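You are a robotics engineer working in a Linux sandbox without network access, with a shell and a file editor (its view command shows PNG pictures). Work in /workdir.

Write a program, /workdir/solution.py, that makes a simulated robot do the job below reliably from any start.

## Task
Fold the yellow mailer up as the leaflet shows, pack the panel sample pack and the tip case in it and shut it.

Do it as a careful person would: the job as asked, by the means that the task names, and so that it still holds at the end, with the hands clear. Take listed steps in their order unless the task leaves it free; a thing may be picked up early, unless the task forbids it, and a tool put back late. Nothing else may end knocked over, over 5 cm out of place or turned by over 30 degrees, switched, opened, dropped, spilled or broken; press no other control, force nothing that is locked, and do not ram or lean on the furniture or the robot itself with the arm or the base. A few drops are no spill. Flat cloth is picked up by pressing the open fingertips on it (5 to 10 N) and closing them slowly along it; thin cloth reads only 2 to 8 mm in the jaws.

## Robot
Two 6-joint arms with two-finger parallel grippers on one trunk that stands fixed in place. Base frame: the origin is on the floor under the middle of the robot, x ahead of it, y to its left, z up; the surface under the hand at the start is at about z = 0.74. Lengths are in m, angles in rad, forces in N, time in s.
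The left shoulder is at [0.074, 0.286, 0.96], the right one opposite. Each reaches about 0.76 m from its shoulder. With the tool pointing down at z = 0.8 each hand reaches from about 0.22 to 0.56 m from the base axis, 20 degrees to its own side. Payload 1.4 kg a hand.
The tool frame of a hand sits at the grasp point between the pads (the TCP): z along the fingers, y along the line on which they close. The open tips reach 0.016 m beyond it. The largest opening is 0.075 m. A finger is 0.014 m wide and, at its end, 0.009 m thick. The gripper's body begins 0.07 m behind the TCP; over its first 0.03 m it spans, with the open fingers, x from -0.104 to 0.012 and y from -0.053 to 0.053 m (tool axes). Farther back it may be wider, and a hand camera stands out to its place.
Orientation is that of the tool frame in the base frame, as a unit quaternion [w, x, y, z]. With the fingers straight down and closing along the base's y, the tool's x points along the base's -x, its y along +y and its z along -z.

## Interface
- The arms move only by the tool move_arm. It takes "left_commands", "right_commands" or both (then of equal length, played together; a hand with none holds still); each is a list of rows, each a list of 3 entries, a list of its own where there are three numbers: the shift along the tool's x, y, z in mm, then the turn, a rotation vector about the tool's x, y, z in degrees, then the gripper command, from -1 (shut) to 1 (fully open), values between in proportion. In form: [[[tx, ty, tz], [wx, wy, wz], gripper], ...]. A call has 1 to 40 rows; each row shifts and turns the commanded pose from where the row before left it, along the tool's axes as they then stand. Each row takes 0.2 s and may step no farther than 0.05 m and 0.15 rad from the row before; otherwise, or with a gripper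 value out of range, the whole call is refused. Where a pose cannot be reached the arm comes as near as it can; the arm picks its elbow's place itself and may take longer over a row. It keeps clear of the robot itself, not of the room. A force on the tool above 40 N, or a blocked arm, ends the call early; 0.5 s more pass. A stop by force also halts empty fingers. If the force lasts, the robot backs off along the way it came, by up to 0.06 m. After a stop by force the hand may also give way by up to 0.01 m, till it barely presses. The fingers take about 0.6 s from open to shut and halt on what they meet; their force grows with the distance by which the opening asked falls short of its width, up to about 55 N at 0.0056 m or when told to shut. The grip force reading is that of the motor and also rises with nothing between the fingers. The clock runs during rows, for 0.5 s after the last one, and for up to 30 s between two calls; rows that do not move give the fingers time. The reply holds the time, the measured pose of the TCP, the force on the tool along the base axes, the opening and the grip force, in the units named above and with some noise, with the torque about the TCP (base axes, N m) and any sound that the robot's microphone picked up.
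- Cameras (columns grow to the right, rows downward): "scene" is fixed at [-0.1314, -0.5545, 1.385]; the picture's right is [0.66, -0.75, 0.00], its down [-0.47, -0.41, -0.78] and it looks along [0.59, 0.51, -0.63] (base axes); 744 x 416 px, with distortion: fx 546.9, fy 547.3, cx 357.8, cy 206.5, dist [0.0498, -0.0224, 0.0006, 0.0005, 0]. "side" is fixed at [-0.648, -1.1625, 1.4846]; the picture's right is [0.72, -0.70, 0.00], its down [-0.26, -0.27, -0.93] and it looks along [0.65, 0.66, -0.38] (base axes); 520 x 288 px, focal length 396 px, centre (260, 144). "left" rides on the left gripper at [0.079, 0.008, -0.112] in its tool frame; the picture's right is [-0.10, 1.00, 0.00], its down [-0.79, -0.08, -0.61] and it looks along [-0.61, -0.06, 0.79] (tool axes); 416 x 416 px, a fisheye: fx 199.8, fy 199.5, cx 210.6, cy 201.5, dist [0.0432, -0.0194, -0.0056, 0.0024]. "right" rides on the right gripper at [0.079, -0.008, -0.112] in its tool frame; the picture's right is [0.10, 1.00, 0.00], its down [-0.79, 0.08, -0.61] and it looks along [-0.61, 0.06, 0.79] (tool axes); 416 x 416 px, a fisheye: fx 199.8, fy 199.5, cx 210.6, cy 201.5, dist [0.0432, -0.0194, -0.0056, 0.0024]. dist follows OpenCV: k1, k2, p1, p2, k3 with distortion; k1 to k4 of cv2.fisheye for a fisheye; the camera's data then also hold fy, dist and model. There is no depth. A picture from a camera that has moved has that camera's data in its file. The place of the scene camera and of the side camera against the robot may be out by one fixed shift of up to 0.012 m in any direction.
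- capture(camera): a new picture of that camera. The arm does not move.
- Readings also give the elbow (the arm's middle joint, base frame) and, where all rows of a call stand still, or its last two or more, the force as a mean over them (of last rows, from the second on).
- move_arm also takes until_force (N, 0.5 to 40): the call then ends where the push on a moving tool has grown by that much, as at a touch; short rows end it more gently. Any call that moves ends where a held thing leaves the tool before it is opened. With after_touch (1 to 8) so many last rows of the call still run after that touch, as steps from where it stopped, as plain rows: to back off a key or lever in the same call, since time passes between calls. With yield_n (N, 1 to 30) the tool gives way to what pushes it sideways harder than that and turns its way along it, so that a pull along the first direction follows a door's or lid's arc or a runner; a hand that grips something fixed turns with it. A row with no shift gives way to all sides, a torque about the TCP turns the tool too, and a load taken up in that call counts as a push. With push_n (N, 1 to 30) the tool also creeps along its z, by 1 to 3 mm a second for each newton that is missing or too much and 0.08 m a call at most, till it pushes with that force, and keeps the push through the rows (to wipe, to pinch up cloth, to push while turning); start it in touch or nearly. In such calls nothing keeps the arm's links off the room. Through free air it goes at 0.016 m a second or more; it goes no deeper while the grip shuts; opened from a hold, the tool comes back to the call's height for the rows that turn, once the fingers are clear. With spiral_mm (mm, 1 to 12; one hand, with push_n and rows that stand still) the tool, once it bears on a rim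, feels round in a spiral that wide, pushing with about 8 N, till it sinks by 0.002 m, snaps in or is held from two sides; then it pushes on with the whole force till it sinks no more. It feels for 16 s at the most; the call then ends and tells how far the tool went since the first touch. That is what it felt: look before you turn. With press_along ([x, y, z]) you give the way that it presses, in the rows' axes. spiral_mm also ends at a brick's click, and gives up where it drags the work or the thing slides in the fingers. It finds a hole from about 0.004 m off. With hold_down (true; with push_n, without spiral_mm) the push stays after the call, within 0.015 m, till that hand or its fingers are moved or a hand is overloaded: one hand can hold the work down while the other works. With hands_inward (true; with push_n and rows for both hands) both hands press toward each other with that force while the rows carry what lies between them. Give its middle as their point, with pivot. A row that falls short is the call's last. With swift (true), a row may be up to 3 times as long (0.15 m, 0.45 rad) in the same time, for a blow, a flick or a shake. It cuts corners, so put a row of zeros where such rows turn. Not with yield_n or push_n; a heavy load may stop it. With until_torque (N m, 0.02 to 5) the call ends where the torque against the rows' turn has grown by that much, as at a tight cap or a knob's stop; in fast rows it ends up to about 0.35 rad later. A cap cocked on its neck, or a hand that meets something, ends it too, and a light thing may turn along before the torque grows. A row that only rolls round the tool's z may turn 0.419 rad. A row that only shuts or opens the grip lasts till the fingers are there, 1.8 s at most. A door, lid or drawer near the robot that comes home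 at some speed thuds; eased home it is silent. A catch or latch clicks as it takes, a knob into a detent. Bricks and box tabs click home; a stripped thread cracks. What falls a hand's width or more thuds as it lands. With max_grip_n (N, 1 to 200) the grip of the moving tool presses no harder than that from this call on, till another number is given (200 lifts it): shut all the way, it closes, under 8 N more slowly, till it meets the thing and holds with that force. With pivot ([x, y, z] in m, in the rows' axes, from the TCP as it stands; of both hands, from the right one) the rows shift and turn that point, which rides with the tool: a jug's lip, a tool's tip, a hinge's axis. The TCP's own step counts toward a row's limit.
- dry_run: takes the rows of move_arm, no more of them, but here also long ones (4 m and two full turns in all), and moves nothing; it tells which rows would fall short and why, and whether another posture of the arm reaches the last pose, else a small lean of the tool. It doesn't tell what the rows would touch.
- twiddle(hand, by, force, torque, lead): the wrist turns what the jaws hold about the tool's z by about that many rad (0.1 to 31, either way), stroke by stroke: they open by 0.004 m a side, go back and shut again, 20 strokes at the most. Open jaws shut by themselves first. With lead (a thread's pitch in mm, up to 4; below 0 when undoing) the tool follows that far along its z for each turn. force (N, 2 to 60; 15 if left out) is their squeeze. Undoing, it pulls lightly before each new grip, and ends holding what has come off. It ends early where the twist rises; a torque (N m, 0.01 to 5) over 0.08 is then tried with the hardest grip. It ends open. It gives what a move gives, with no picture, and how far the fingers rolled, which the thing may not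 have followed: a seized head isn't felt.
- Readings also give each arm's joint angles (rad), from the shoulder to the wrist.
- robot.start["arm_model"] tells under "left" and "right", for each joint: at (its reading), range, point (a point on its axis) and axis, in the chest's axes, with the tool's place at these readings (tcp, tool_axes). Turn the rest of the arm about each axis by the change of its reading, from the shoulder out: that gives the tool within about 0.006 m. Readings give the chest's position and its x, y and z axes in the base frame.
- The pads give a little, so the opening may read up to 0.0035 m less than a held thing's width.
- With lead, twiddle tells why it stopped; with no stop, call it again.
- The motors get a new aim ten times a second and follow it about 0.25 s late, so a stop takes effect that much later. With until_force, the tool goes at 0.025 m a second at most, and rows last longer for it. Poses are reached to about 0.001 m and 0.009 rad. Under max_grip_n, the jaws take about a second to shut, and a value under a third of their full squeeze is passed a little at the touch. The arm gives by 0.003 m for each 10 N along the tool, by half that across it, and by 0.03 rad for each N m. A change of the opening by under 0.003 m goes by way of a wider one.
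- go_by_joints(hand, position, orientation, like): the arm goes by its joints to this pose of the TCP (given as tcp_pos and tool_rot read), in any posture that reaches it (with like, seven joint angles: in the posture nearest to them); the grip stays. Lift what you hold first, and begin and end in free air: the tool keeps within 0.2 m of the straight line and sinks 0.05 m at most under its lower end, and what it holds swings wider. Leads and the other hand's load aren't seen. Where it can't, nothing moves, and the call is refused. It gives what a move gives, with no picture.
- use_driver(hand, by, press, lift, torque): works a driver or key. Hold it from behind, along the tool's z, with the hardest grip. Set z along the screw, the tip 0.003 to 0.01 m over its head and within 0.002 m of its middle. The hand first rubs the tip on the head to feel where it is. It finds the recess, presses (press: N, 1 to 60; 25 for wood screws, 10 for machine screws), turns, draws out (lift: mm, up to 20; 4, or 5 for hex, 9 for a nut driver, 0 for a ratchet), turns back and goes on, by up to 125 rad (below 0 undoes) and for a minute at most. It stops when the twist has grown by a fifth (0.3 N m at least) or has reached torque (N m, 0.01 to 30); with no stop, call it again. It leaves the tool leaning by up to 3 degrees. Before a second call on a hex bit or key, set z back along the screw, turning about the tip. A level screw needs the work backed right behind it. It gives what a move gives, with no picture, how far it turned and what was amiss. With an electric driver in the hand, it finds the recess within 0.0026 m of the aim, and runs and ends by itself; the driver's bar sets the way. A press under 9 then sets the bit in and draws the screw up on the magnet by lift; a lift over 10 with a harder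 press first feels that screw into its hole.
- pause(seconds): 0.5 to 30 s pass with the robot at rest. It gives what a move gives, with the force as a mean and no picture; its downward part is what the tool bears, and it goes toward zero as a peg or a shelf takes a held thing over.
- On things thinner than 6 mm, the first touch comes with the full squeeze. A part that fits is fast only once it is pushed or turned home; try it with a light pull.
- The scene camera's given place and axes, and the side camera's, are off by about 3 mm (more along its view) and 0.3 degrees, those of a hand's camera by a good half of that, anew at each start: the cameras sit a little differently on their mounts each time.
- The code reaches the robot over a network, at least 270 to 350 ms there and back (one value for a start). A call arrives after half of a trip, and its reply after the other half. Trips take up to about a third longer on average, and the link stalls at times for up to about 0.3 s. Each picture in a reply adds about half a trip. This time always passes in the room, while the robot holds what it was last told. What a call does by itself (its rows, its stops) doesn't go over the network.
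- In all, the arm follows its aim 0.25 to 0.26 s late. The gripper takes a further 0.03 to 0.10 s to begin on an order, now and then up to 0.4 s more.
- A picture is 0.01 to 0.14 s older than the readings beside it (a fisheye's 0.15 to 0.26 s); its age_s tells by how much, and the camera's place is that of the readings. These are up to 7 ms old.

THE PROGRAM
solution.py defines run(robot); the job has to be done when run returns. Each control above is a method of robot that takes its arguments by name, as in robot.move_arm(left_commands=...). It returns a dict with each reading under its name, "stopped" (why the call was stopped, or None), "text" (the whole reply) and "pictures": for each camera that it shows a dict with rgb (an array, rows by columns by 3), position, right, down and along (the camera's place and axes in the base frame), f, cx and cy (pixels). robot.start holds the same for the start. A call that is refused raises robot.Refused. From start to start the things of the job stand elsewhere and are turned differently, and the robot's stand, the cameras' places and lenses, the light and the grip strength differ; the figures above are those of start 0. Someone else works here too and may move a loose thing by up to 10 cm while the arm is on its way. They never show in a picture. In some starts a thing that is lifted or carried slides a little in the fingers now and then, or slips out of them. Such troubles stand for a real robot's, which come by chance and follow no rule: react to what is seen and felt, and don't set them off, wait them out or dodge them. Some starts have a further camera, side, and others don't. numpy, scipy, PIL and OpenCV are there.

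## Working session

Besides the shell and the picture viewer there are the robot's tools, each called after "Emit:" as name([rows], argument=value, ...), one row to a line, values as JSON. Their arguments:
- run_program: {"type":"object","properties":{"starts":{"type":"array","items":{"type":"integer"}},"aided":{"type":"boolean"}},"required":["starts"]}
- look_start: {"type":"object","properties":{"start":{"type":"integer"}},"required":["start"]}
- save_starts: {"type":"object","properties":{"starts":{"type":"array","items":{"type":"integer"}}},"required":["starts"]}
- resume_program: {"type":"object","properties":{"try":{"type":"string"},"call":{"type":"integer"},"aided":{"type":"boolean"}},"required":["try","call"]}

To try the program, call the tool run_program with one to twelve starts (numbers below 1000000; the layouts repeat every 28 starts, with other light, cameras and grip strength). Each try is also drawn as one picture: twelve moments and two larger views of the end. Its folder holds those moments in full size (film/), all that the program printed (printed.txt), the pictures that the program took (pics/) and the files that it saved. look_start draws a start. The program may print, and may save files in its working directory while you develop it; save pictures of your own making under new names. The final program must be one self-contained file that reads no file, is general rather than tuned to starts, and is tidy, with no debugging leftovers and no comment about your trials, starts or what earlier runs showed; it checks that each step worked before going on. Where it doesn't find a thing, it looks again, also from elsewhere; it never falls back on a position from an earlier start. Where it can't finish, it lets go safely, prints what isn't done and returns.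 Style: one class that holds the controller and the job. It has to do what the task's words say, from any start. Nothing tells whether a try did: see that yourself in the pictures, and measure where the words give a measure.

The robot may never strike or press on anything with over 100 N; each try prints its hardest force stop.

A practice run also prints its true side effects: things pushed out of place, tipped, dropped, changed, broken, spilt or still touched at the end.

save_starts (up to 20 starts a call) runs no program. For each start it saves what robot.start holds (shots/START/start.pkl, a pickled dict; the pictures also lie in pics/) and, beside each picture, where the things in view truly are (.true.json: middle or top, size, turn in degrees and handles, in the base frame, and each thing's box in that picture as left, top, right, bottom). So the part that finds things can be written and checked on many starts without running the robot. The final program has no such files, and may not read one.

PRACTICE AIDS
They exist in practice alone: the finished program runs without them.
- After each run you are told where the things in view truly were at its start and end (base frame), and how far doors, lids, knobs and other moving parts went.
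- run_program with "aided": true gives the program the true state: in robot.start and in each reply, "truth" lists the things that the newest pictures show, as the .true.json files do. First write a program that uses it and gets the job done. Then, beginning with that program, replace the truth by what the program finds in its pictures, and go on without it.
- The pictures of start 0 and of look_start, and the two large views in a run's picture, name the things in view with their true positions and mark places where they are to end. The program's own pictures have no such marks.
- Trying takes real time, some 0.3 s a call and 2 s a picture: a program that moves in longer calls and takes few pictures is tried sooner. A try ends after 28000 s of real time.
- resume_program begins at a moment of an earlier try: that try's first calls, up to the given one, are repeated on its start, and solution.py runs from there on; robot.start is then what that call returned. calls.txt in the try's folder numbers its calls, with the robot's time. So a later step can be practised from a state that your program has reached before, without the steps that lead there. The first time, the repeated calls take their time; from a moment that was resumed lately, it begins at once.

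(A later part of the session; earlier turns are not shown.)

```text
truly, at the end (base frame, m): yellow mailer middle [0.363, -0.151, 0.741], turned -76.0 degrees; panel sample pack middle [0.573, -0.123, 0.776], turned -76.0 degrees; yellow mailer inside top [0.367, -0.15, 0.743], turned -76.0 degrees; tip case middle [0.241, -0.477, 0.748], turned 140.0 degrees; yellow mailer lid middle [0.457, -0.128, 0.844], turned to 0.1 degrees (shut 90.0, open 0.0); yellow mailer right lid wing middle [0.481, -0.224, 0.845], turned to 0.1 degrees (shut 90.0, open 0.0); yellow mailer back wall middle [0.427, -0.136, 0.769], turned to 67.2 degrees (shut 90.0, open 0.0); yellow mailer tuck flap middle [0.487, -0.121, 0.916], turned to 0.1 degrees (shut 90.0, open 0.0); yellow mailer right back ear middle [0.452, -0.241, 0.767], turned to 0.0 degrees (shut 90.0, open 0.0); yellow mailer left lid wing middle [0.434, -0.032, 0.845], turned to 1.0 degrees (shut 90.0, open 0.0); yellow mailer left back ear middle [0.4, -0.03, 0.767], turned to -0.0 degrees (shut 90.0, open 0.0); yellow mailer right outer wall middle [0.392, -0.266, 0.742], turned to 0.1 degrees (shut 90.0, open 0.0); yellow mailer right wall top middle [0.4, -0.298, 0.742], turned to 0.6 degrees (shut 90.0, open 0.0); yellow mailer left outer wall middle [0.335, -0.037, 0.742], turned to 0.0 degrees (shut 90.0, open 0.0); yellow mailer right inner wall middle [0.407, -0.329, 0.742], turned to 0.6 degrees (shut 90.0, open 0.0); yellow mailer front wall middle [0.303, -0.166, 0.769], turned to 73.4 degrees (shut 90.0, open 0.0)
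truly, parts that move: yellow mailer right back ear turns from 90 (shut) to 0 (open) degrees: 0 at the start, 0 to 0 on the way, 0 at the end; yellow mailer left inner wall turns from 90 (shut) to 0 (open) degrees: 0 at the start, 0 to 0 on the way, 0 at the end; yellow mailer right lid wing turns from 90 (shut) to 0 (open) degrees: 0 at the start, 0 to 0 on the way, 0 at the end; yellow mailer left wall top turns from 90 (shut) to 0 (open) degrees: 0 at the start, 0 to 0 on the way, 0 at the end; yellow mailer back wall turns from 90 (shut) to 0 (open) degrees: -0 at the start, -0 to -0 on the way, -0 at the end; yellow mailer left front ear turns from 90 (shut) to 0 (open) degrees: -0 at the start, -0 to -0 on the way, -0 at the end; yellow mailer left outer wall turns from 90 (shut) to 0 (open) degrees: -0 at the start, -0 to -0 on the way, -0 at the end; yellow mailer right outer wall turns from 90 (shut) to 0 (open) degrees: -0 at the start, -0 to -0 on the way, -0 at the end
While folding the back wall: the tip case has moved.
While folding the back wall: the sample pack has moved.
While folding the back wall: stopped in row 6 (right hand): the arm was blocked (arm near 
While folding the left back ear: stopped in row 29 (right hand): the force on the tool pas
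While folding the left back ear: stopped in row 2 (right hand): the force on the tool pass
While folding the left back ear: stopped in row 3 (right hand): the force on the tool pass
While folding the left back ear: stopped in row 2 (right hand): the force on the tool pass
While folding the left back ear: stopped in row 3 (right hand): the force on the tool pass
Not done: folding the left back ear, folding the left front ear, folding the right back ea
 fm:1 rfw:8 fbw:4 ffw:1 flbe:5

start 3: the program ran to its end; ended at 462 s after 210 calls; force stops 0; side effects: none; picture: runs/090_start3/film.png
truly, at the start (base frame, m): yellow mailer middle [0.36, -0.335, 0.742], turned -141.0 degrees; panel sample pack middle [0.449, -0.022, 0.749], turned 42.0 degrees; yellow mailer inside top [0.363, -0.339, 0.744], turned -141.0 degrees; tip case middle [0.634, -0.064, 0.748], turned 105.0 degrees; yellow mailer front wall middle [0.308, -0.271, 0.742], turned to 0.0 degrees (shut 90.0, open 0.0); yellow mailer right outer wall middle [0.269, -0.41, 0.742], turned to 0.4 degrees (shut 90.0, open 0.0); yellow mailer right front ear middle [0.224, -0.34, 0.742], turned to 0.4 degrees (shut 90.0, open 0.0); yellow mailer back wall middle [0.413, -0.401, 0.742], turned to 0.0 degrees (shut 90.0, open 0.0); yellow mailer right wall top middle [0.243, -0.43, 0.742], turned to 0.0 degrees (shut 90.0, open 0.0); yellow mailer right back ear middle [0.327, -0.468, 0.742], turned to 0.4 degrees (shut 90.0, open 0.0); yellow mailer right inner wall middle [0.218, -0.45, 0.741], turned to 0.0 degrees (shut 90.0, open 0.0); yellow mailer left outer wall middle [0.452, -0.261, 0.743], turned to -0.1 degrees (shut 90.0, open 0.0); yellow mailer left front ear middle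 [0.393, -0.203, 0.743], turned to -0.0 degrees (shut 90.0, open 0.0); yellow mailer left back ear middle [0.497, -0.331, 0.743], turned to 0.0 degrees (shut 90.0, open 0.0); yellow mailer lid middle [0.464, -0.464, 0.743], turned to 0.1 degrees (shut 90.0, open 0.0); yellow mailer left wall top middle [0.478, -0.241, 0.744], turned to -0.0 degrees (shut 90.0, open 0.0)
truly, at the end (base frame, m): yellow mailer middle [0.308, -0.291, 0.742], turned -99.0 degrees; panel sample pack middle [0.449, -0.022, 0.749], turned 42.0 degrees; yellow mailer inside top [0.312, -0.292, 0.744], turned -99.0 degrees; tip case middle [0.609, 0.015, 0.748], turned 94.0 degrees; yellow mailer right front ear middle [0.221, -0.388, 0.764], turned to 0.4 degrees (shut 90.0, open 0.0); yellow mailer front wall middle [0.237, -0.28, 0.765], turned to 52.2 degrees (shut 90.0, open 0.0); yellow mailer right outer wall middle [0.29, -0.408, 0.742], turned to 0.5 degrees (shut 90.0, open 0.0); yellow mailer right wall top middle [0.285, -0.44, 0.742], turned to 0.0 degrees (shut 90.0, open 0.0); yellow mailer left front ear middle [0.253, -0.173, 0.764], turned to -7.8 degrees (shut 90.0, open 0.0); yellow mailer right inner wall middle [0.28, -0.472, 0.742], turned to 0.0 degrees (shut 90.0, open 0.0); brake nut middle [0.152, -0.477, 0.747], turned -135.0 degrees; yellow mailer right back ear middle [0.372, -0.412, 0.742], turned to 0.6 degrees (shut 90.0, open 0.0); yellow mailer back wall middle [0.391, -0.304, 0.742], turned to -0.1 degrees (shut 90.0, open 0.0); driver card middle [0.226, -0.53, 0.76], turned -130.0 degrees; yellow mailer left outer wall middle [0.327, -0.175, 0.744], turned to 0.3 degrees (shut 90.0, open 0.0); brake disc middle [0.057, -0.431, 0.744], turned -135.0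 degrees
truly, parts that move: yellow mailer front wall turns from 90 (shut) to 0 (open) degrees: 0 at the start, 0 to 0 on the way, -0 at the end; yellow mailer right outer wall turns from 90 (shut) to 0 (open) degrees: 0.4 at the start, 0.4 to 0.5 on the way, 0.5 at the end; yellow mailer right front ear turns from 90 (shut) to 0 (open) degrees: 0.4 at the start, 0.4 to 0.5 on the way, 0.5 at the end; yellow mailer back wall turns from 90 (shut) to 0 (open) degrees: 0 at the start, 0 to 1.2 on the way, 1.2 at the end; yellow mailer right wall top turns from 90 (shut) to 0 (open) degrees: 0 at the start, 0 to 0 on the way, 0 at the end; yellow mailer right back ear turns from 90 (shut) to 0 (open) degrees: 0.4 at the start, 0.4 to 0.5 on the way, 0.5 at the end; yellow mailer right inner wall turns from 90 (shut) to 0 (open) degrees: 0 at the start, 0 to 0 on the way, 0 at the end; yellow mailer left outer wall turns from 90 (shut) to 0 (open) degrees: -0.1 at the start, -0.1 to -0.1 on the way, -0.1 at the end
While folding the back wall: the mailer has caught on something.
While folding the back wall: the mailer has caught on something.
While folding the back wall: the mailer has caught on something.
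While folding the back wall: the mailer has caught on something.
While folding the back wall: the mailer has caught on something.
Not done: folding the back wall, folding the front wall, folding the left back ear, foldin
 fm:1 rfw:3 fbw:5

start 4: the program ran to its end; ended at 739 s after 334 calls; force stops 1, the hardest at 46 N; side effects: none; picture: runs/090_start4/film.png
truly, at the start (base frame, m): yellow mailer middle [0.41, -0.002, 0.744], turned -107.0 degrees; panel sample pack middle [0.35, 0.218, 0.749], turned 174.0 degrees; yellow mailer inside top [0.414, -0.003, 0.746], turned -107.0 degrees; tip case middle [0.49, 0.281, 0.748], turned -126.0 degrees; yellow mailer left front ear middle [0.362, 0.125, 0.746], turned to -0.0 degrees (shut 90.0, open 0.0); yellow mailer left inner wall middle [0.463, 0.173, 0.747], turned to -0.0 degrees (shut 90.0, open 0.0); yellow mailer right front ear middle [0.3, -0.083, 0.742], turned to 0.9 degrees (shut 90.0, open 0.0); yellow mailer left wall top middle [0.453, 0.142, 0.747], turned to -0.0 degrees (shut 90.0, open 0.0); yellow mailer left outer wall middle [0.444, 0.111, 0.747], turned to -0.5 degrees (shut 90.0, open 0.0); yellow mailer front wall middle [0.33, 0.022, 0.744], turned to -0.0 degrees (shut 90.0, open 0.0); yellow mailer right outer wall middle [0.376, -0.115, 0.742], turned to 1.0 degrees (shut 90.0, open 0.0); yellow mailer right wall top middle [0.366, -0.147, 0.742], turned to 0.2 degrees (shut 90.0, open 0.0); yellow mailer right inner wall middle [0.357, -0.178, 0.742], turned to 0.1 degrees (shut 90.0, open 0.0); yellow mailer right back ear middle [0.457, -0.13, 0.742], turned to 0.6 degrees (shut 90.0, open 0.0); yellow mailer left back ear middle [0.52, 0.078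, 0.747], turned to -0.0 degrees (shut 90.0, open 0.0); yellow mailer back wall middle [0.49, -0.026, 0.744], turned to -0.4 degrees (shut 90.0, open 0.0)
truly, at the end (base frame, m): yellow mailer middle [0.333, 0.004, 0.753], turned -73.0 degrees; panel sample pack middle [0.601, -0.314, 0.749], turned 161.0 degrees; yellow mailer inside top [0.337, 0.006, 0.754], turned -73.0 degrees; tip case middle [0.384, 0.376, 0.748], turned -134.0 degrees; feed gear middle [0.28, -0.38, 0.744], turned -90.0 degrees; brake disc middle [0.295, -0.315, 0.744], turned -90.0 degrees; feed gear middle [0.28, -0.44, 0.744], turned -90.0 degrees; yellow mailer left inner wall middle [0.28, 0.18, 0.756], turned to -0.0 degrees (shut 90.0, open 0.0); pressure washer middle [0.375, -0.36, 0.744], turned -90.0 degrees; feed roller middle [0.28, -0.5, 0.745], turned -90.0 degrees; brake nut middle [0.395, -0.28, 0.747], turned -90.0 degrees; yellow mailer left wall top middle [0.289, 0.149, 0.756], turned to -0.0 degrees (shut 90.0, open 0.0); yellow mailer left front ear middle [0.232, 0.086, 0.785], turned to -0.0 degrees (shut 90.0, open 0.0); yellow mailer right front ear middle [0.294, -0.122, 0.779], turned to -4.3 degrees (shut 90.0, open 0.0); yellow mailer left outer wall middle [0.299, 0.117, 0.756], turned to -0.4 degrees (shut 90.0, open 0.0); feed roller middle [0.28, -0.56, 0.745], turned -90.0 degrees
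truly, parts that move: yellow mailer left front ear turns from 90 (shut) to 0 (open) degrees: -0 at the start, -0 to -0 on the way, -0 at the end; yellow mailer left inner wall turns from 90 (shut) to 0 (open) degrees: -0 at the start, -0 to -0 on the way, 0 at the end; yellow mailer right front ear turns from 90 (shut) to 0 (open) degrees: 0.9 at the start, 0.9 to 1.3 on the way, 1.3 at the end; yellow mailer left wall top turns from 90 (shut) to 0 (open) degrees: -0 at the start, -0 to -0 on the way, 0 at the end; yellow mailer left outer wall turns from 90 (shut) to 0 (open) degrees: -0.5 at the start, -0.5 to 0 on the way, 0 at the end; yellow mailer front wall turns from 90 (shut) to 0 (open) degrees: -0 at the start, -0 to 12 on the way, 12 at the end; yellow mailer right outer wall turns from 90 (shut) to 0 (open) degrees: 1 at the start, 1 to 1.3 on the way, 1.3 at the end; yellow mailer right wall top turns from 90 (shut) to 0 (open) degrees: 0.2 at the start, 0.1 to 0.2 on the way, 0.1 at the end
While folding the back wall: the left arm fell short.
While folding the back wall: the left hand missed the upright front.
While folding the back wall: the tip case is not where it was.
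While folding the back wall: stopped in row 7 (left hand): the force on the tool passed it
Not done: folding the back wall, folding the front wall, folding the left back ear, foldin
 fm:1 rfw:5 fbw:5

start 23: the program ran to its end; ended at 1507 s after 683 calls; force stops 0; side effects: none; picture: runs/090_start23/film.png
truly, at the start (base frame, m): yellow mailer middle [0.296, -0.217, 0.741], turned 12.0 degrees; panel sample pack middle [0.584, -0.087, 0.749], turned 38.0 degrees; yellow mailer inside top [0.295, -0.213, 0.743], turned 12.0 degrees; tip case middle [0.492, 0.032, 0.748], turned 39.0 degrees; yellow mailer tuck flap middle [0.243, 0.021, 0.741], turned to -0.0 degrees (shut 90.0, open 0.0); yellow mailer lid middle [0.26, -0.056, 0.741], turned to -0.0 degrees (shut 90.0, open 0.0); yellow mailer front wall middle [0.314, -0.299, 0.741], turned to 0.0 degrees (shut 90.0, open 0.0); yellow mailer right lid wing middle [0.356, -0.034, 0.741], turned to 0.0 degrees (shut 90.0, open 0.0); yellow mailer right front ear middle [0.42, -0.274, 0.741], turned to -0.0 degrees (shut 90.0, open 0.0); yellow mailer left lid wing middle [0.164, -0.077, 0.741], turned to 0.0 degrees (shut 90.0, open 0.0); yellow mailer back wall middle [0.278, -0.136, 0.741], turned to -0.0 degrees (shut 90.0, open 0.0); yellow mailer left front ear middle [0.208, -0.321, 0.741], turned to -0.0 degrees (shut 90.0, open 0.0); yellow mailer right back ear middle [0.384, -0.114, 0.741], turned to 0.0 degrees (shut 90.0, open 0.0); yellow mailer right outer wall middle [0.411, -0.192, 0.741], turned to -0.0 degrees (shut 90.0, open 0.0); yellow mailer right wall top middle [0.443, -0.185, 0.741], turned to 0.0 degrees (shut 90.0, open 0.0); yellow mailer left back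 ear middle [0.172, -0.161, 0.741], turned to 0.0 degrees (shut 90.0, open 0.0)
truly, at the end (base frame, m): yellow mailer middle [0.383, -0.208, 0.741], turned -85.0 degrees; panel sample pack middle [0.369, -0.211, 0.752], turned 95.0 degrees; yellow mailer inside top [0.387, -0.208, 0.743], turned -85.0 degrees; tip case middle [0.417, -0.213, 0.751], turned 94.0 degrees; yellow mailer right wall top middle [0.39, -0.293, 0.801], turned to 89.1 degrees (shut 90.0, open 0.0); yellow mailer right front ear middle [0.357, -0.295, 0.772], turned to 89.4 degrees (shut 90.0, open 0.0); yellow mailer right lid wing middle [0.396, -0.283, 0.777], turned to 92.3 degrees (shut 90.0, open 0.0); yellow mailer right outer wall middle [0.39, -0.296, 0.771], turned to 89.5 degrees (shut 90.0, open 0.0); yellow mailer front wall middle [0.326, -0.213, 0.771], turned to 84.3 degrees (shut 90.0, open 0.0); yellow mailer right inner wall middle [0.389, -0.289, 0.772], turned to 90.2 degrees (shut 90.0, open 0.0); yellow mailer lid middle [0.389, -0.207, 0.799], turned to 96.6 degrees (shut 90.0, open 0.0); yellow mailer tuck flap middle [0.334, -0.212, 0.771], turned to 82.0 degrees (shut 90.0, open 0.0); driver card middle [0.156, -0.46, 0.76], turned -130.0 degrees; yellow mailer right back ear middle [0.422, -0.29, 0.772], turned to 89.4 degrees (shut 90.0, open 0.0); yellow mailer left wall top middle [0.376, -0.123, 0.801], turned to 84.5 degrees (shut 90.0, open 0.0); yellow mailer left front ear middle [0.343, -0.126, 0.772], turned to 89.4 degrees (shut 90.0, open 0.0)
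truly, parts that move: yellow mailer tuck flap turns from 90 (shut) to 0 (open) degrees: -0 at the start, -0 to -0 on the way, -0 at the end; yellow mailer lid turns from 90 (shut) to 0 (open) degrees: -0 at the start, -0 to -0 on the way, -0 at the end; yellow mailer front wall turns from 90 (shut) to 0 (open) degrees: 0 at the start, 0 to 0.2 on the way, 0.2 at the end; yellow mailer right lid wing turns from 90 (shut) to 0 (open) degrees: 0 at the start, 0 to 0 on the way, 0 at the end; yellow mailer right front ear turns from 90 (shut) to 0 (open) degrees: -0 at the start, -0 to -0 on the way, 0 at the end; yellow mailer left lid wing turns from 90 (shut) to 0 (open) degrees: 0 at the start, 0 to 0 on the way, 0 at the end; yellow mailer back wall turns from 90 (shut) to 0 (open) degrees: -0 at the start, -0 to -0 on the way, -0 at the end; yellow mailer left front ear turns from 90 (shut) to 0 (open) degrees: -0 at the start, -0 to -0 on the way, 0 at the end
While folding the back wall: the tip case is not in the right hand.
While folding the back wall: the tip case is not where it was.
While folding the left back ear: the left arm fell short.
While folding the left back ear: the left arm has no room.
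While folding the tuck flap: the left arm fell short.
While folding the left wing: the left arm fell short.
The mailer is folded, packed and shut.
 fm:1 rfw:4 fbw:3 ffw:1 flbe:3 flfe:1 frbe:1 frfe:1 rrw:1 rlw:1 ptc:1 psp:1 frw:1 ftf:2 flw:2 sl:1

start 21: the program ran to its end; ended at 880 s after 401 calls; force stops 1, the hardest at 52 N; side effects: none; picture: runs/090_start21/film.png
truly, at the start (base frame, m): yellow mailer middle [0.238, -0.217, 0.741], turned 114.0 degrees; panel sample pack middle [0.477, -0.065, 0.749], turned -57.0 degrees; yellow mailer inside top [0.234, -0.219, 0.743], turned 114.0 degrees; tip case middle [0.329, -0.004, 0.748], turned -165.0 degrees; yellow mailer left wall top middle [0.3, -0.355, 0.741], turned to 0.0 degrees (shut 90.0, open 0.0); yellow mailer left inner wall middle [0.313, -0.385, 0.741], turned to 0.0 degrees (shut 90.0, open 0.0); yellow mailer left outer wall middle [0.286, -0.325, 0.741], turned to -0.0 degrees (shut 90.0, open 0.0); yellow mailer right front ear middle [0.269, -0.085, 0.741], turned to -0.0 degrees (shut 90.0, open 0.0); yellow mailer left front ear middle [0.357, -0.283, 0.741], turned to -0.0 degrees (shut 90.0, open 0.0); yellow mailer right inner wall middle [0.164, -0.05, 0.741], turned to -0.0 degrees (shut 90.0, open 0.0); yellow mailer right wall top middle [0.177, -0.08, 0.741], turned to -0.0 degrees (shut 90.0, open 0.0); yellow mailer left back ear middle [0.207, -0.35, 0.741], turned to 0.0 degrees (shut 90.0, open 0.0); yellow mailer right outer wall middle [0.19, -0.11, 0.741], turned to -0.0 degrees (shut 90.0, open 0.0); yellow mailer front wall middle [0.314, -0.184, 0.741], turned to 0.0 degrees (shut 90.0, open 0.0); leaflet middle [0.542, -0.466, 0.873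], turned -140.0 degrees; yellow mailer back wall middle [0.162, -0.252, 0.741], turned to -0.0 degrees (shut 90.0, open 0.0)
truly, at the end (base frame, m): yellow mailer middle [0.391, -0.147, 0.741], turned -54.0 degrees; panel sample pack middle [0.209, -0.42, 0.749], turned 0.0 degrees; yellow mailer inside top [0.394, -0.144, 0.743], turned -54.0 degrees; tip case middle [0.282, -0.479, 0.748], turned -120.0 degrees; yellow mailer right front ear middle [0.39, -0.281, 0.754], turned to -0.0 degrees (shut 90.0, open 0.0); yellow mailer front wall middle [0.326, -0.193, 0.755], turned to 26.9 degrees (shut 90.0, open 0.0); driver card middle [0.12, -0.495, 0.76], turned -130.0 degrees; brake nut middle [0.046, -0.442, 0.747], turned -135.0 degrees; yellow mailer left lid wing middle [0.449, 0.016, 0.81], turned to 0.9 degrees (shut 90.0, open 0.0); yellow mailer left inner wall middle [0.284, 0.002, 0.742], turned to -0.0 degrees (shut 90.0, open 0.0); yellow mailer left front ear middle [0.264, -0.104, 0.754], turned to 0.4 degrees (shut 90.0, open 0.0); leaflet middle [0.542, -0.466, 0.873], turned -140.0 degrees; yellow mailer right outer wall middle [0.46, -0.243, 0.742], turned to 0.0 degrees (shut 90.0, open 0.0); yellow mailer right wall top middle [0.479, -0.269, 0.742], turned to -0.0 degrees (shut 90.0, open 0.0); yellow mailer left wall top middle [0.303, -0.024, 0.742], turned to -0.1 degrees (shut 90.0, open 0.0); wire spool middle [0.053, -0.548, 0.757], turned -135.0 degrees
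truly, parts that move: yellow mailer left wall top turns from 90 (shut) to 0 (open) degrees: 0 at the start, 0 to 0 on the way, 0 at the end; yellow mailer left inner wall turns from 90 (shut) to 0 (open) degrees: 0 at the start, 0 to 0 on the way, 0 at the end; yellow mailer left outer wall turns from 90 (shut) to 0 (open) degrees: -0 at the start, -0 to 0.2 on the way, 0.2 at the end; yellow mailer right front ear turns from 90 (shut) to 0 (open) degrees: -0 at the start, -0 to -0 on the way, -0 at the end; yellow mailer left front ear turns from 90 (shut) to 0 (open) degrees: -0 at the start, -0 to -0 on the way, 0 at the end; yellow mailer right inner wall turns from 90 (shut) to 0 (open) degrees: -0 at the start, -0 to -0 on the way, -0 at the end; yellow mailer right wall top turns from 90 (shut) to 0 (open) degrees: -0 at the start, -0 to -0 on the way, -0 at the end; yellow mailer left back ear turns from 90 (shut) to 0 (open) degrees: 0 at the start, 0 to 0 on the way, 0 at the end
While folding the back wall: the tip case has moved.
While folding the back wall: the right arm fell short.
While folding the back wall: the mailer does not look as it should.
While folding the back wall: the right arm fell short.
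While folding the back wall: the left hand missed the upright front.
Not done: folding the back wall, folding the front wall, folding the left back ear, foldin
 fm:1 rfw:6 fbw:5

start 9: the program ran to its end; ended at 1449 s after 658 calls; force stops 0; side effects: none; picture: runs/090_start9/film.png
truly, at the start (base frame, m): yellow mailer middle [0.316, -0.138, 0.741], turned -108.0 degrees; panel sample pack middle [0.489, 0.114, 0.749], turned -43.0 degrees; yellow mailer inside top [0.319, -0.139, 0.743], turned -108.0 degrees; tip case middle [0.663, -0.067, 0.748], turned 39.0 degrees; yellow mailer left front ear middle [0.271, -0.009, 0.741], turned to -0.0 degrees (shut 90.0, open 0.0); yellow mailer left inner wall middle [0.372, 0.037, 0.741], turned to 0.0 degrees (shut 90.0, open 0.0); yellow mailer left wall top middle [0.362, 0.006, 0.741], turned to 0.0 degrees (shut 90.0, open 0.0); yellow mailer left outer wall middle [0.352, -0.025, 0.741], turned to -0.0 degrees (shut 90.0, open 0.0); yellow mailer right outer wall middle [0.28, -0.25, 0.741], turned to -0.0 degrees (shut 90.0, open 0.0); yellow mailer front wall middle [0.236, -0.112, 0.741], turned to 0.0 degrees (shut 90.0, open 0.0); yellow mailer right front ear middle [0.204, -0.216, 0.741], turned to -0.0 degrees (shut 90.0, open 0.0); yellow mailer back wall middle [0.395, -0.163, 0.741], turned to -0.0 degrees (shut 90.0, open 0.0); yellow mailer right wall top middle [0.27, -0.281, 0.741], turned to 0.0 degrees (shut 90.0, open 0.0); yellow mailer right back ear middle [0.361, -0.266, 0.741], turned to 0.0 degrees (shut 90.0, open 0.0); yellow mailer right inner wall middle [0.26, -0.312, 0.741], turned to 0.0 degrees (shut 90.0, open 0.0); yellow mailer left back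 ear middle [0.427, -0.059, 0.741], turned to 0.0 degrees (shut 90.0, open 0.0)
truly, at the end (base frame, m): yellow mailer middle [0.418, -0.119, 0.741], turned -76.0 degrees; panel sample pack middle [0.406, -0.126, 0.752], turned 104.0 degrees; yellow mailer inside top [0.421, -0.118, 0.743], turned -76.0 degrees; tip case middle [0.454, -0.116, 0.751], turned 104.0 degrees; driver card middle [0.191, -0.424, 0.76], turned -130.0 degrees; brake nut middle [0.117, -0.371, 0.747], turned -135.0 degrees; wire spool middle [0.124, -0.477, 0.757], turned -135.0 degrees; yellow mailer right wall top middle [0.438, -0.201, 0.801], turned to 90.0 degrees (shut 90.0, open 0.0); yellow mailer right front ear middle [0.406, -0.209, 0.772], turned to 89.4 degrees (shut 90.0, open 0.0); yellow mailer right outer wall middle [0.439, -0.205, 0.771], turned to 89.5 degrees (shut 90.0, open 0.0); yellow mailer right lid wing middle [0.44, -0.193, 0.777], turned to 89.0 degrees (shut 90.0, open 0.0); yellow mailer right inner wall middle [0.437, -0.198, 0.772], turned to 89.3 degrees (shut 90.0, open 0.0); yellow mailer front wall middle [0.363, -0.132, 0.771], turned to 85.2 degrees (shut 90.0, open 0.0); pressure washer middle [0.046, -0.414, 0.744], turned -135.0 degrees; yellow mailer tuck flap middle [0.369, -0.13, 0.77], turned to 84.4 degrees (shut 90.0, open 0.0); yellow mailer lid middle [0.421, -0.118, 0.798], turned to 94.6 degrees (shut 90.0, open 0.0)
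truly, parts that move: yellow mailer left front ear turns from 90 (shut) to 0 (open) degrees: -0 at the start, -0 to -0 on the way, 0 at the end; yellow mailer left inner wall turns from 90 (shut) to 0 (open) degrees: 0 at the start, 0 to 0 on the way, 0 at the end; yellow mailer left wall top turns from 90 (shut) to 0 (open) degrees: 0 at the start, 0 to 0 on the way, 0 at the end; yellow mailer left outer wall turns from 90 (shut) to 0 (open) degrees: -0 at the start, -0 to -0 on the way, 0 at the end; yellow mailer right outer wall turns from 90 (shut) to 0 (open) degrees: -0 at the start, -0 to -0 on the way, -0 at the end; yellow mailer front wall turns from 90 (shut) to 0 (open) degrees: 0 at the start, 0 to 15.8 on the way, 15.8 at the end; yellow mailer right front ear turns from 90 (shut) to 0 (open) degrees: -0 at the start, -0 to -0 on the way, -0 at the end; yellow mailer back wall turns from 90 (shut) to 0 (open) degrees: -0 at the start, -0 to -0 on the way, -0 at the end
While folding the back wall: the left arm has no room.
While folding the back wall: the left arm has no room.
While packing the sample pack: the sample pack is not where it was.
The mailer is folded, packed and shut.
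 fm:1 rfw:4 fbw:3 ffw:1 flbe:1 flfe:1 frbe:1 frfe:1 rrw:1 rlw:1 ptc:1 psp:2 frw:1 ftf:1 flw:1 sl:1

start 12: the program ran to its end; ended at 1285 s after 617 calls; force stops 0; side effects: none; picture: runs/090_start12/film.png
truly, at the start (base frame, m): yellow mailer middle [0.345, -0.197, 0.741], turned 159.0 degrees; panel sample pack middle [0.386, 0.01, 0.749], turned -131.0 degrees; yellow mailer inside top [0.344, -0.2, 0.743], turned 159.0 degrees; tip case middle [0.537, 0.001, 0.748], turned 105.0 degrees; yellow mailer right front ear middle [0.274, -0.081, 0.741], turned to -0.0 degrees (shut 90.0, open 0.0); yellow mailer back wall middle [0.315, -0.275, 0.741], turned to 0.0 degrees (shut 90.0, open 0.0); yellow mailer right back ear middle [0.214, -0.234, 0.741], turned to 0.0 degrees (shut 90.0, open 0.0); yellow mailer lid middle [0.285, -0.351, 0.741], turned to -0.0 degrees (shut 90.0, open 0.0); yellow mailer right lid wing middle [0.193, -0.315, 0.741], turned to 0.0 degrees (shut 90.0, open 0.0); yellow mailer right outer wall middle [0.235, -0.154, 0.741], turned to 0.0 degrees (shut 90.0, open 0.0); yellow mailer left back ear middle [0.417, -0.313, 0.741], turned to 0.0 degrees (shut 90.0, open 0.0); yellow mailer front wall middle [0.376, -0.119, 0.741], turned to 0.0 degrees (shut 90.0, open 0.0); yellow mailer right wall top middle [0.205, -0.142, 0.741], turned to 0.0 degrees (shut 90.0, open 0.0); yellow mailer right inner wall middle [0.175, -0.13, 0.741], turned to 0.0 degrees (shut 90.0, open 0.0); yellow mailer left lid wing middle [0.377, -0.387, 0.741], turned to 0.0 degrees (shut 90.0, open 0.0); yellow mailer left outer wall middle [0.455, -0.239, 0.741], turned to -0.0 degrees (shut 90.0, open 0.0)
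truly, at the end (base frame, m): yellow mailer middle [0.397, -0.184, 0.741], turned -86.0 degrees; yellow mailer inside top [0.401, -0.184, 0.743], turned -86.0 degrees; tip case middle [0.424, -0.186, 0.751], turned 95.0 degrees; yellow mailer right wall top middle [0.402, -0.269, 0.801], turned to 89.4 degrees (shut 90.0, open 0.0); yellow mailer right front ear middle [0.369, -0.271, 0.772], turned to 89.4 degrees (shut 90.0, open 0.0); driver card middle [0.156, -0.46, 0.76], turned -130.0 degrees; yellow mailer right outer wall middle [0.403, -0.272, 0.771], turned to 89.5 degrees (shut 90.0, open 0.0); yellow mailer right inner wall middle [0.402, -0.265, 0.772], turned to 89.9 degrees (shut 90.0, open 0.0); yellow mailer right lid wing middle [0.408, -0.258, 0.777], turned to 95.4 degrees (shut 90.0, open 0.0); yellow mailer front wall middle [0.34, -0.188, 0.771], turned to 84.4 degrees (shut 90.0, open 0.0); yellow mailer tuck flap middle [0.348, -0.187, 0.77], turned to 81.8 degrees (shut 90.0, open 0.0); yellow mailer lid middle [0.403, -0.184, 0.798], turned to 97.0 degrees (shut 90.0, open 0.0); brake nut middle [0.081, -0.407, 0.747], turned -135.0 degrees; wire spool middle [0.088, -0.513, 0.757], turned -135.0 degrees; yellow mailer left wall top middle [0.391, -0.099, 0.801], turned to 88.0 degrees (shut 90.0, open 0.0); yellow mailer back wall middle [0.453, -0.18, 0.771], turned to 85.5 degrees (shut 90.0, open 0.0)
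truly, parts that move: yellow mailer right front ear turns from 90 (shut) to 0 (open) degrees: -0 at the start, -0 to -0 on the way, 0 at the end; yellow mailer back wall turns from 90 (shut) to 0 (open) degrees: 0 at the start, 0 to 0 on the way, 0 at the end; yellow mailer right back ear turns from 90 (shut) to 0 (open) degrees: 0 at the start, 0 to 0 on the way, 0 at the end; yellow mailer lid turns from 90 (shut) to 0 (open) degrees: -0 at the start, -0 to -0 on the way, -0 at the end; yellow mailer right lid wing turns from 90 (shut) to 0 (open) degrees: 0 at the start, 0 to 0 on the way, 0 at the end; yellow mailer right outer wall turns from 90 (shut) to 0 (open) degrees: 0 at the start, 0 to 0 on the way, 0 at the end; yellow mailer left back ear turns from 90 (shut) to 0 (open) degrees: 0 at the start, 0 to 0 on the way, 0 at the end; yellow mailer front wall turns from 90 (shut) to 0 (open) degrees: 0 at the start, 0 to 47.1 on the way, 22.2 at the end
While folding the back wall: the right arm fell short.
While folding the left wing: the left arm fell short.
The mailer is folded, packed and shut.
 fm:1 rfw:2 fbw:2 ffw:1 flbe:1 flfe:1 frbe:1 frfe:1 rrw:1 rlw:1 ptc:1 psp:1 frw:1 ftf:1 flw:2 sl:1

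start 17: the program ran to its end; ended at 1198 s after 539 calls; force stops 2, the hardest at 40 N; side effects: none; picture: runs/090_start17/film.png
truly, at the start (base frame, m): yellow mailer middle [0.313, -0.295, 0.741], turned -126.0 degrees; panel sample pack middle [0.494, 0.061, 0.749], turned 113.0 degrees; yellow mailer inside top [0.316, -0.297, 0.743], turned -126.0 degrees; tip case middle [0.649, -0.11, 0.748], turned 110.0 degrees; yellow mailer left front ear middle [0.31, -0.159, 0.741], turned to -0.0 degrees (shut 90.0, open 0.0); yellow mailer right outer wall middle [0.243, -0.39, 0.741], turned to -0.0 degrees (shut 90.0, open 0.0); yellow mailer front wall middle [0.245, -0.246, 0.741], turned to 0.0 degrees (shut 90.0, open 0.0); yellow mailer back wall middle [0.38, -0.344, 0.741], turned to -0.0 degrees (shut 90.0, open 0.0); yellow mailer right front ear middle [0.182, -0.335, 0.741], turned to -0.0 degrees (shut 90.0, open 0.0); yellow mailer left inner wall middle [0.42, -0.146, 0.741], turned to 0.0 degrees (shut 90.0, open 0.0); yellow mailer right wall top middle [0.224, -0.417, 0.741], turned to 0.0 degrees (shut 90.0, open 0.0); yellow mailer right back ear middle [0.315, -0.431, 0.741], turned to 0.0 degrees (shut 90.0, open 0.0); yellow mailer left wall top middle [0.401, -0.173, 0.741], turned to 0.0 degrees (shut 90.0, open 0.0); yellow mailer left outer wall middle [0.382, -0.199, 0.741], turned to -0.0 degrees (shut 90.0, open 0.0); yellow mailer right inner wall middle [0.205, -0.443, 0.741], turned to 0.0 degrees (shut 90.0, open 0.0); yellow mailer left back ear middle [0.443, -0.255, 0.741], turned to 0.0 degrees (shut 90.0, open 0.0)
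truly, at the end (base frame, m): yellow mailer middle [0.28, -0.145, 0.741], turned -28.0 degrees; panel sample pack middle [0.496, 0.065, 0.749], turned 111.0 degrees; yellow mailer inside top [0.282, -0.141, 0.743], turned -28.0 degrees; tip case middle [0.267, -0.182, 0.751], turned 153.0 degrees; yellow mailer tuck flap middle [0.271, -0.163, 0.909], turned to 1.4 degrees (shut 90.0, open 0.0); yellow mailer right lid wing middle [0.379, -0.169, 0.845], turned to -1.0 degrees (shut 90.0, open 0.0); yellow mailer lid middle [0.291, -0.124, 0.844], turned to 32.5 degrees (shut 90.0, open 0.0); yellow mailer right wall top middle [0.356, -0.184, 0.801], turned to 88.5 degrees (shut 90.0, open 0.0); yellow mailer front wall middle [0.254, -0.195, 0.771], turned to 85.4 degrees (shut 90.0, open 0.0); yellow mailer right front ear middle [0.341, -0.213, 0.771], turned to 89.4 degrees (shut 90.0, open 0.0); yellow mailer left lid wing middle [0.204, -0.078, 0.845], turned to -1.0 degrees (shut 90.0, open 0.0); yellow mailer right inner wall middle [0.352, -0.182, 0.772], turned to 90.8 degrees (shut 90.0, open 0.0); yellow mailer right outer wall middle [0.359, -0.186, 0.771], turned to 89.5 degrees (shut 90.0, open 0.0); brake nut middle [0.152, -0.477, 0.747], turned -135.0 degrees; driver card middle [0.226, -0.53, 0.76], turned -130.0 degrees; yellow mailer left wall top middle [0.205, -0.105, 0.801], turned to 89.0 degrees (shut 90.0, open 0.0)
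truly, parts that move: yellow mailer left front ear turns from 90 (shut) to 0 (open) degrees: -0 at the start, -0 to -0 on the way, 0 at the end; yellow mailer right outer wall turns from 90 (shut) to 0 (open) degrees: -0 at the start, -0 to -0 on the way, -0 at the end; yellow mailer front wall turns from 90 (shut) to 0 (open) degrees: 0 at the start, 0 to 0.1 on the way, 0.1 at the end; yellow mailer back wall turns from 90 (shut) to 0 (open) degrees: -0 at the start, -0 to -0 on the way, -0 at the end; yellow mailer right front ear turns from 90 (shut) to 0 (open) degrees: -0 at the start, -0 to -0 on the way, -0 at the end; yellow mailer left inner wall turns from 90 (shut) to 0 (open) degrees: 0 at the start, 0 to 0 on the way, 0 at the end; yellow mailer right wall top turns from 90 (shut) to 0 (open) degrees: 0 at the start, 0 to 0 on the way, 0 at the end; yellow mailer right back ear turns from 90 (shut) to 0 (open) degrees: 0 at the start, 0 to 0 on the way, 0 at the end
While packing the tip case: the mailer does not look as it should.
While packing the sample pack: the mailer does not look as it should.
While packing the sample pack: stopped in row 12 (left hand): the force on the tool passed
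While packing the sample pack: stopped in row 11 (left hand): the force on the tool passed
While packing the sample pack: the mailer does not look as it should.
While packing the sample pack: the mailer has moved.
Not done: packing the sample pack, folding the right wing, folding the tuck flap, folding 
 fm:1 rfw:3 fbw:1 ffw:1 flbe:1 flfe:1 frbe:1 frfe:1 rrw:1 rlw:1 ptc:3 psp:5

start 22: the program ran to its end; ended at 869 s after 380 calls; force stops 0; side effects: none; picture: runs/090_start22/film.png
truly, at the start (base frame, m): yellow mailer middle [0.323, -0.167, 0.741], turned -135.0 degrees; panel sample pack middle [0.544, -0.098, 0.749], turned 53.0 degrees; yellow mailer inside top [0.326, -0.17, 0.743], turned -135.0 degrees; tip case middle [0.35, 0.063, 0.748], turned -68.0 degrees; yellow mailer left front ear middle [0.342, -0.032, 0.741], turned to -0.0 degrees (shut 90.0, open 0.0); yellow mailer front wall middle [0.264, -0.108, 0.741], turned to 0.0 degrees (shut 90.0, open 0.0); yellow mailer right back ear middle [0.304, -0.302, 0.741], turned to 0.0 degrees (shut 90.0, open 0.0); yellow mailer right outer wall middle [0.24, -0.251, 0.741], turned to -0.0 degrees (shut 90.0, open 0.0); yellow mailer left outer wall middle [0.407, -0.084, 0.741], turned to -0.0 degrees (shut 90.0, open 0.0); yellow mailer right wall top middle [0.216, -0.274, 0.741], turned to 0.0 degrees (shut 90.0, open 0.0); yellow mailer left wall top middle [0.43, -0.061, 0.741], turned to 0.0 degrees (shut 90.0, open 0.0); yellow mailer back wall middle [0.382, -0.227, 0.741], turned to -0.0 degrees (shut 90.0, open 0.0); yellow mailer right inner wall middle [0.193, -0.297, 0.741], turned to 0.0 degrees (shut 90.0, open 0.0); yellow mailer left inner wall middle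 [0.453, -0.038, 0.741], turned to 0.0 degrees (shut 90.0, open 0.0); yellow mailer right lid wing middle [0.371, -0.354, 0.741], turned to 0.0 degrees (shut 90.0, open 0.0); yellow mailer right front ear middle [0.188, -0.186, 0.741], turned to -0.0 degrees (shut 90.0, open 0.0)
truly, at the end (base frame, m): yellow mailer middle [0.353, -0.205, 0.741], turned -84.0 degrees; panel sample pack middle [0.588, -0.226, 0.749], turned 40.0 degrees; yellow mailer inside top [0.357, -0.204, 0.743], turned -84.0 degrees; tip case middle [0.227, -0.46, 0.748], turned 140.0 degrees; yellow mailer tuck flap middle [0.45, -0.195, 0.926], turned to 0.4 degrees (shut 90.0, open 0.0); yellow mailer right front ear middle [0.294, -0.315, 0.768], turned to -34.8 degrees (shut 90.0, open 0.0); yellow mailer right lid wing middle [0.442, -0.295, 0.851], turned to 1.0 degrees (shut 90.0, open 0.0); yellow mailer lid middle [0.432, -0.197, 0.85], turned to -0.3 degrees (shut 90.0, open 0.0); yellow mailer front wall middle [0.297, -0.21, 0.771], turned to 84.6 degrees (shut 90.0, open 0.0); yellow mailer right outer wall middle [0.365, -0.322, 0.742], turned to 0.5 degrees (shut 90.0, open 0.0); yellow mailer right wall top middle [0.368, -0.355, 0.742], turned to -0.1 degrees (shut 90.0, open 0.0); yellow mailer right inner wall middle [0.371, -0.387, 0.742], turned to -0.1 degrees (shut 90.0, open 0.0); yellow mailer right back ear middle [0.424, -0.307, 0.769], turned to 0.6 degrees (shut 90.0, open 0.0); driver card middle [0.12, -0.495, 0.76], turned -130.0 degrees; yellow mailer back wall middle [0.414, -0.199, 0.77], turned to 76.8 degrees (shut 90.0, open 0.0); brake nut middle [0.046, -0.442, 0.747], turned -135.0 degrees
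truly, parts that move: yellow mailer left front ear turns from 90 (shut) to 0 (open) degrees: -0 at the start, -0 to -0 on the way, 0 at the end; yellow mailer front wall turns from 90 (shut) to 0 (open) degrees: 0 at the start, 0 to 0.1 on the way, 0.1 at the end; yellow mailer right back ear turns from 90 (shut) to 0 (open) degrees: 0 at the start, 0 to 0 on the way, -0 at the end; yellow mailer right outer wall turns from 90 (shut) to 0 (open) degrees: -0 at the start, -0 to -0 on the way, 0 at the end; yellow mailer left outer wall turns from 90 (shut) to 0 (open) degrees: -0 at the start, -0 to -0 on the way, 0 at the end; yellow mailer right wall top turns from 90 (shut) to 0 (open) degrees: 0 at the start, 0 to 0 on the way, -0 at the end; yellow mailer left wall top turns from 90 (shut) to 0 (open) degrees: 0 at the start, 0 to 0 on the way, 0 at the end; yellow mailer back wall turns from 90 (shut) to 0 (open) degrees: -0 at the start, -0 to -0 on the way, -0 at the end
While folding the back wall: the right hand missed the front.
While folding the left front ear: the left arm fell short.
While folding the left front ear: the left arm fell short.
While folding the left front ear: the left arm fell short.
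While folding the left front ear: the left arm fell short.
While folding the left front ear: the left arm fell short.
Not done: folding the left front ear, folding the right back ear, folding the right front 
 fm:1 rfw:2 fbw:2 ffw:2 flbe:1 flfe:5

start 24: the program ran to its end; ended at 1494 s after 720 calls; force stops 0; side effects: none; picture: runs/090_start24/film.png
truly, at the start (base frame, m): yellow mailer middle [0.398, -0.156, 0.741], turned -148.0 degrees; panel sample pack middle [0.55, 0.115, 0.749], turned 170.0 degrees; yellow mailer inside top [0.4, -0.159, 0.743], turned -148.0 degrees; tip case middle [0.737, -0.101, 0.748], turned 7.0 degrees; yellow mailer right back ear middle [0.35, -0.283, 0.741], turned to 0.0 degrees (shut 90.0, open 0.0); yellow mailer right outer wall middle [0.299, -0.219, 0.741], turned to -0.0 degrees (shut 90.0, open 0.0); yellow mailer right wall top middle [0.271, -0.236, 0.741], turned to 0.0 degrees (shut 90.0, open 0.0); yellow mailer right inner wall middle [0.243, -0.253, 0.741], turned to 0.0 degrees (shut 90.0, open 0.0); yellow mailer right lid wing middle [0.404, -0.349, 0.741], turned to 0.0 degrees (shut 90.0, open 0.0); yellow mailer back wall middle [0.443, -0.226, 0.741], turned to -0.0 degrees (shut 90.0, open 0.0); yellow mailer left front ear middle [0.446, -0.028, 0.741], turned to -0.0 degrees (shut 90.0, open 0.0); yellow mailer lid middle [0.487, -0.295, 0.741], turned to -0.0 degrees (shut 90.0, open 0.0); yellow mailer right front ear middle [0.263, -0.144, 0.741], turned to -0.0 degrees (shut 90.0, open 0.0); yellow mailer front wall middle [0.354, -0.085, 0.741], turned to 0.0 degrees (shut 90.0, open 0.0); brake nut middle [0.223, -0.407, 0.747], turned -135.0 degrees; driver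 card middle [0.297, -0.46, 0.76], turned -130.0 degrees
truly, at the end (base frame, m): yellow mailer middle [0.446, -0.11, 0.742], turned -78.0 degrees; panel sample pack middle [0.433, -0.116, 0.752], turned 101.0 degrees; yellow mailer inside top [0.45, -0.11, 0.743], turned -78.0 degrees; tip case middle [0.483, -0.116, 0.751], turned 101.0 degrees; brake nut middle [0.223, -0.407, 0.747], turned -135.0 degrees; driver card middle [0.297, -0.46, 0.76], turned -130.0 degrees; brake disc middle [0.127, -0.361, 0.744], turned -135.0 degrees; pressure washer middle [0.152, -0.449, 0.744], turned -135.0 degrees; wire spool middle [0.23, -0.513, 0.757], turned -135.0 degrees; feed gear middle [0.071, -0.396, 0.744], turned -135.0 degrees; yellow mailer tuck flap middle [0.397, -0.121, 0.81], turned to 100.4 degrees (shut 90.0, open 0.0); yellow mailer right wall top middle [0.463, -0.194, 0.801], turned to 89.0 degrees (shut 90.0, open 0.0); yellow mailer right front ear middle [0.431, -0.2, 0.771], turned to 89.4 degrees (shut 90.0, open 0.0); yellow mailer right lid wing middle [0.457, -0.187, 0.798], turned to 89.0 degrees (shut 90.0, open 0.0); feed gear middle [0.028, -0.438, 0.744], turned -135.0 degrees; yellow mailer right outer wall middle [0.464, -0.197, 0.771], turned to 89.5 degrees (shut 90.0, open 0.0)
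truly, parts that move: yellow mailer right back ear turns from 90 (shut) to 0 (open) degrees: 0 at the start, 0 to 0 on the way, 0 at the end; yellow mailer right outer wall turns from 90 (shut) to 0 (open) degrees: -0 at the start, -0 to -0 on the way, 0 at the end; yellow mailer right wall top turns from 90 (shut) to 0 (open) degrees: 0 at the start, 0 to 0 on the way, 0 at the end; yellow mailer right inner wall turns from 90 (shut) to 0 (open) degrees: 0 at the start, 0 to 0 on the way, 0 at the end; yellow mailer right lid wing turns from 90 (shut) to 0 (open) degrees: 0 at the start, 0 to 0 on the way, 0 at the end; yellow mailer back wall turns from 90 (shut) to 0 (open) degrees: -0 at the start, -0 to -0 on the way, -0 at the end; yellow mailer left front ear turns from 90 (shut) to 0 (open) degrees: -0 at the start, -0 to -0 on the way, 0 at the end; yellow mailer lid turns from 90 (shut) to 0 (open) degrees: -0 at the start, -0 to -0 on the way, -0 at the end
While folding the back wall: the left arm has no room.
While folding the back wall: the left arm fell short.
Not done: shutting the lid
 fm:1 rfw:3 fbw:3 ffw:1 flbe:1 flfe:1 frbe:1 frfe:1 rrw:1 rlw:1 ptc:1 psp:1 frw:1 ftf:1 flw:1 sl:5
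```

```bash
cd /workdir; mkdir -p old/src_090; cp src/*.py old/src_090/; cat lg.sh; cat mont.py | head -30; W=230 ./lg.sh runs/090_start1 rfw ffw
```

```text
#!/bin/bash
# lg.sh RUNDIR [from [to]] : a run's log
d=/workdir/runs/$1; [ -d $d ] || d=$(ls -d $d* | tail -1); f=$d/log.txt
sed -n "/== ${2:-[a-z]}/,/== ${3:-zzz} /p" $f | grep -v "^!! Not" | grep -v "${X:-zzzz}" | sed 's/ dB-\?0,-\?0,-\?0//; s/ (the readings.*//; s/stopped in row/row/; s/the force on the tool passed its limit at/force/; s/; the commanded pose.*//; s/ (1 is at the shoulder)//; s/ wrong0.00//; s/ cpu [0-9]* wall/ w/; s/^!! While [^:]*:/!!/' | grep -v "^ end #[0-9]* *$" | cut -c1-${W:-125}
"montage of a run's pictures: mont.py RUN n1 n2 .. (call numbers); scene pictures are cropped round the box"
import sys,glob,json,cv2,numpy as np
d=sorted(glob.glob(f'/workdir/runs/{sys.argv[1]}*'),key=len)[0]; fs=sorted(glob.glob(d+'/pics/*.png')); T=[]
fs=[f for f in fs if not f.split('/')[-1].startswith('000')]; cs=[int(l.split()[0]) for l in open(d+'/calls.txt') if 'capture' in l]; N=dict(zip(fs,cs))
for a in sys.argv[2:]:
    f=glob.glob(d+f'/film/{a[1:]}*')[0] if a[0]=='f' else min(N,key=lambda f:abs(N[f]-int(a)))
    im=cv2.imread(f)
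    if im.shape[1]>im.shape[0]:
        y=(np.minimum(im[...,2],im[...,1]).astype(int)-im[...,0]>50); y[:,int(.62*im.shape[1]):]=0; r,c=np.nonzero(y); S=int(im.shape[0]*.62)
        r0=int(np.clip(np.median(r)-S*.58,0,im.shape[0]-S)); c0=int(np.clip(np.median(c)-S/2,0,im.shape[1]-S)); im=im[r0:r0+S,c0:c0+S]
    im=cv2.resize(im,(340,340),interpolation=cv2.INTER_CUBIC); cv2.putText(im,str(N.get(f,a))+f.split('/')[-1][3:9],(4,14),0,.5,(0,0,255),1); T.append(im)
n=min(4,len(T)); T+=[0*T[0]]*(-len(T)%n)
cv2.imwrite('/workdir/v/m.png',np.vstack([np.hstack(T[i:i+n]) for i in range(0,len(T),n)]))ls: cannot access '/workdir/runs/runs/090_start1*': No such file or directory
sed: can't read /log.txt: No such file or directory
```

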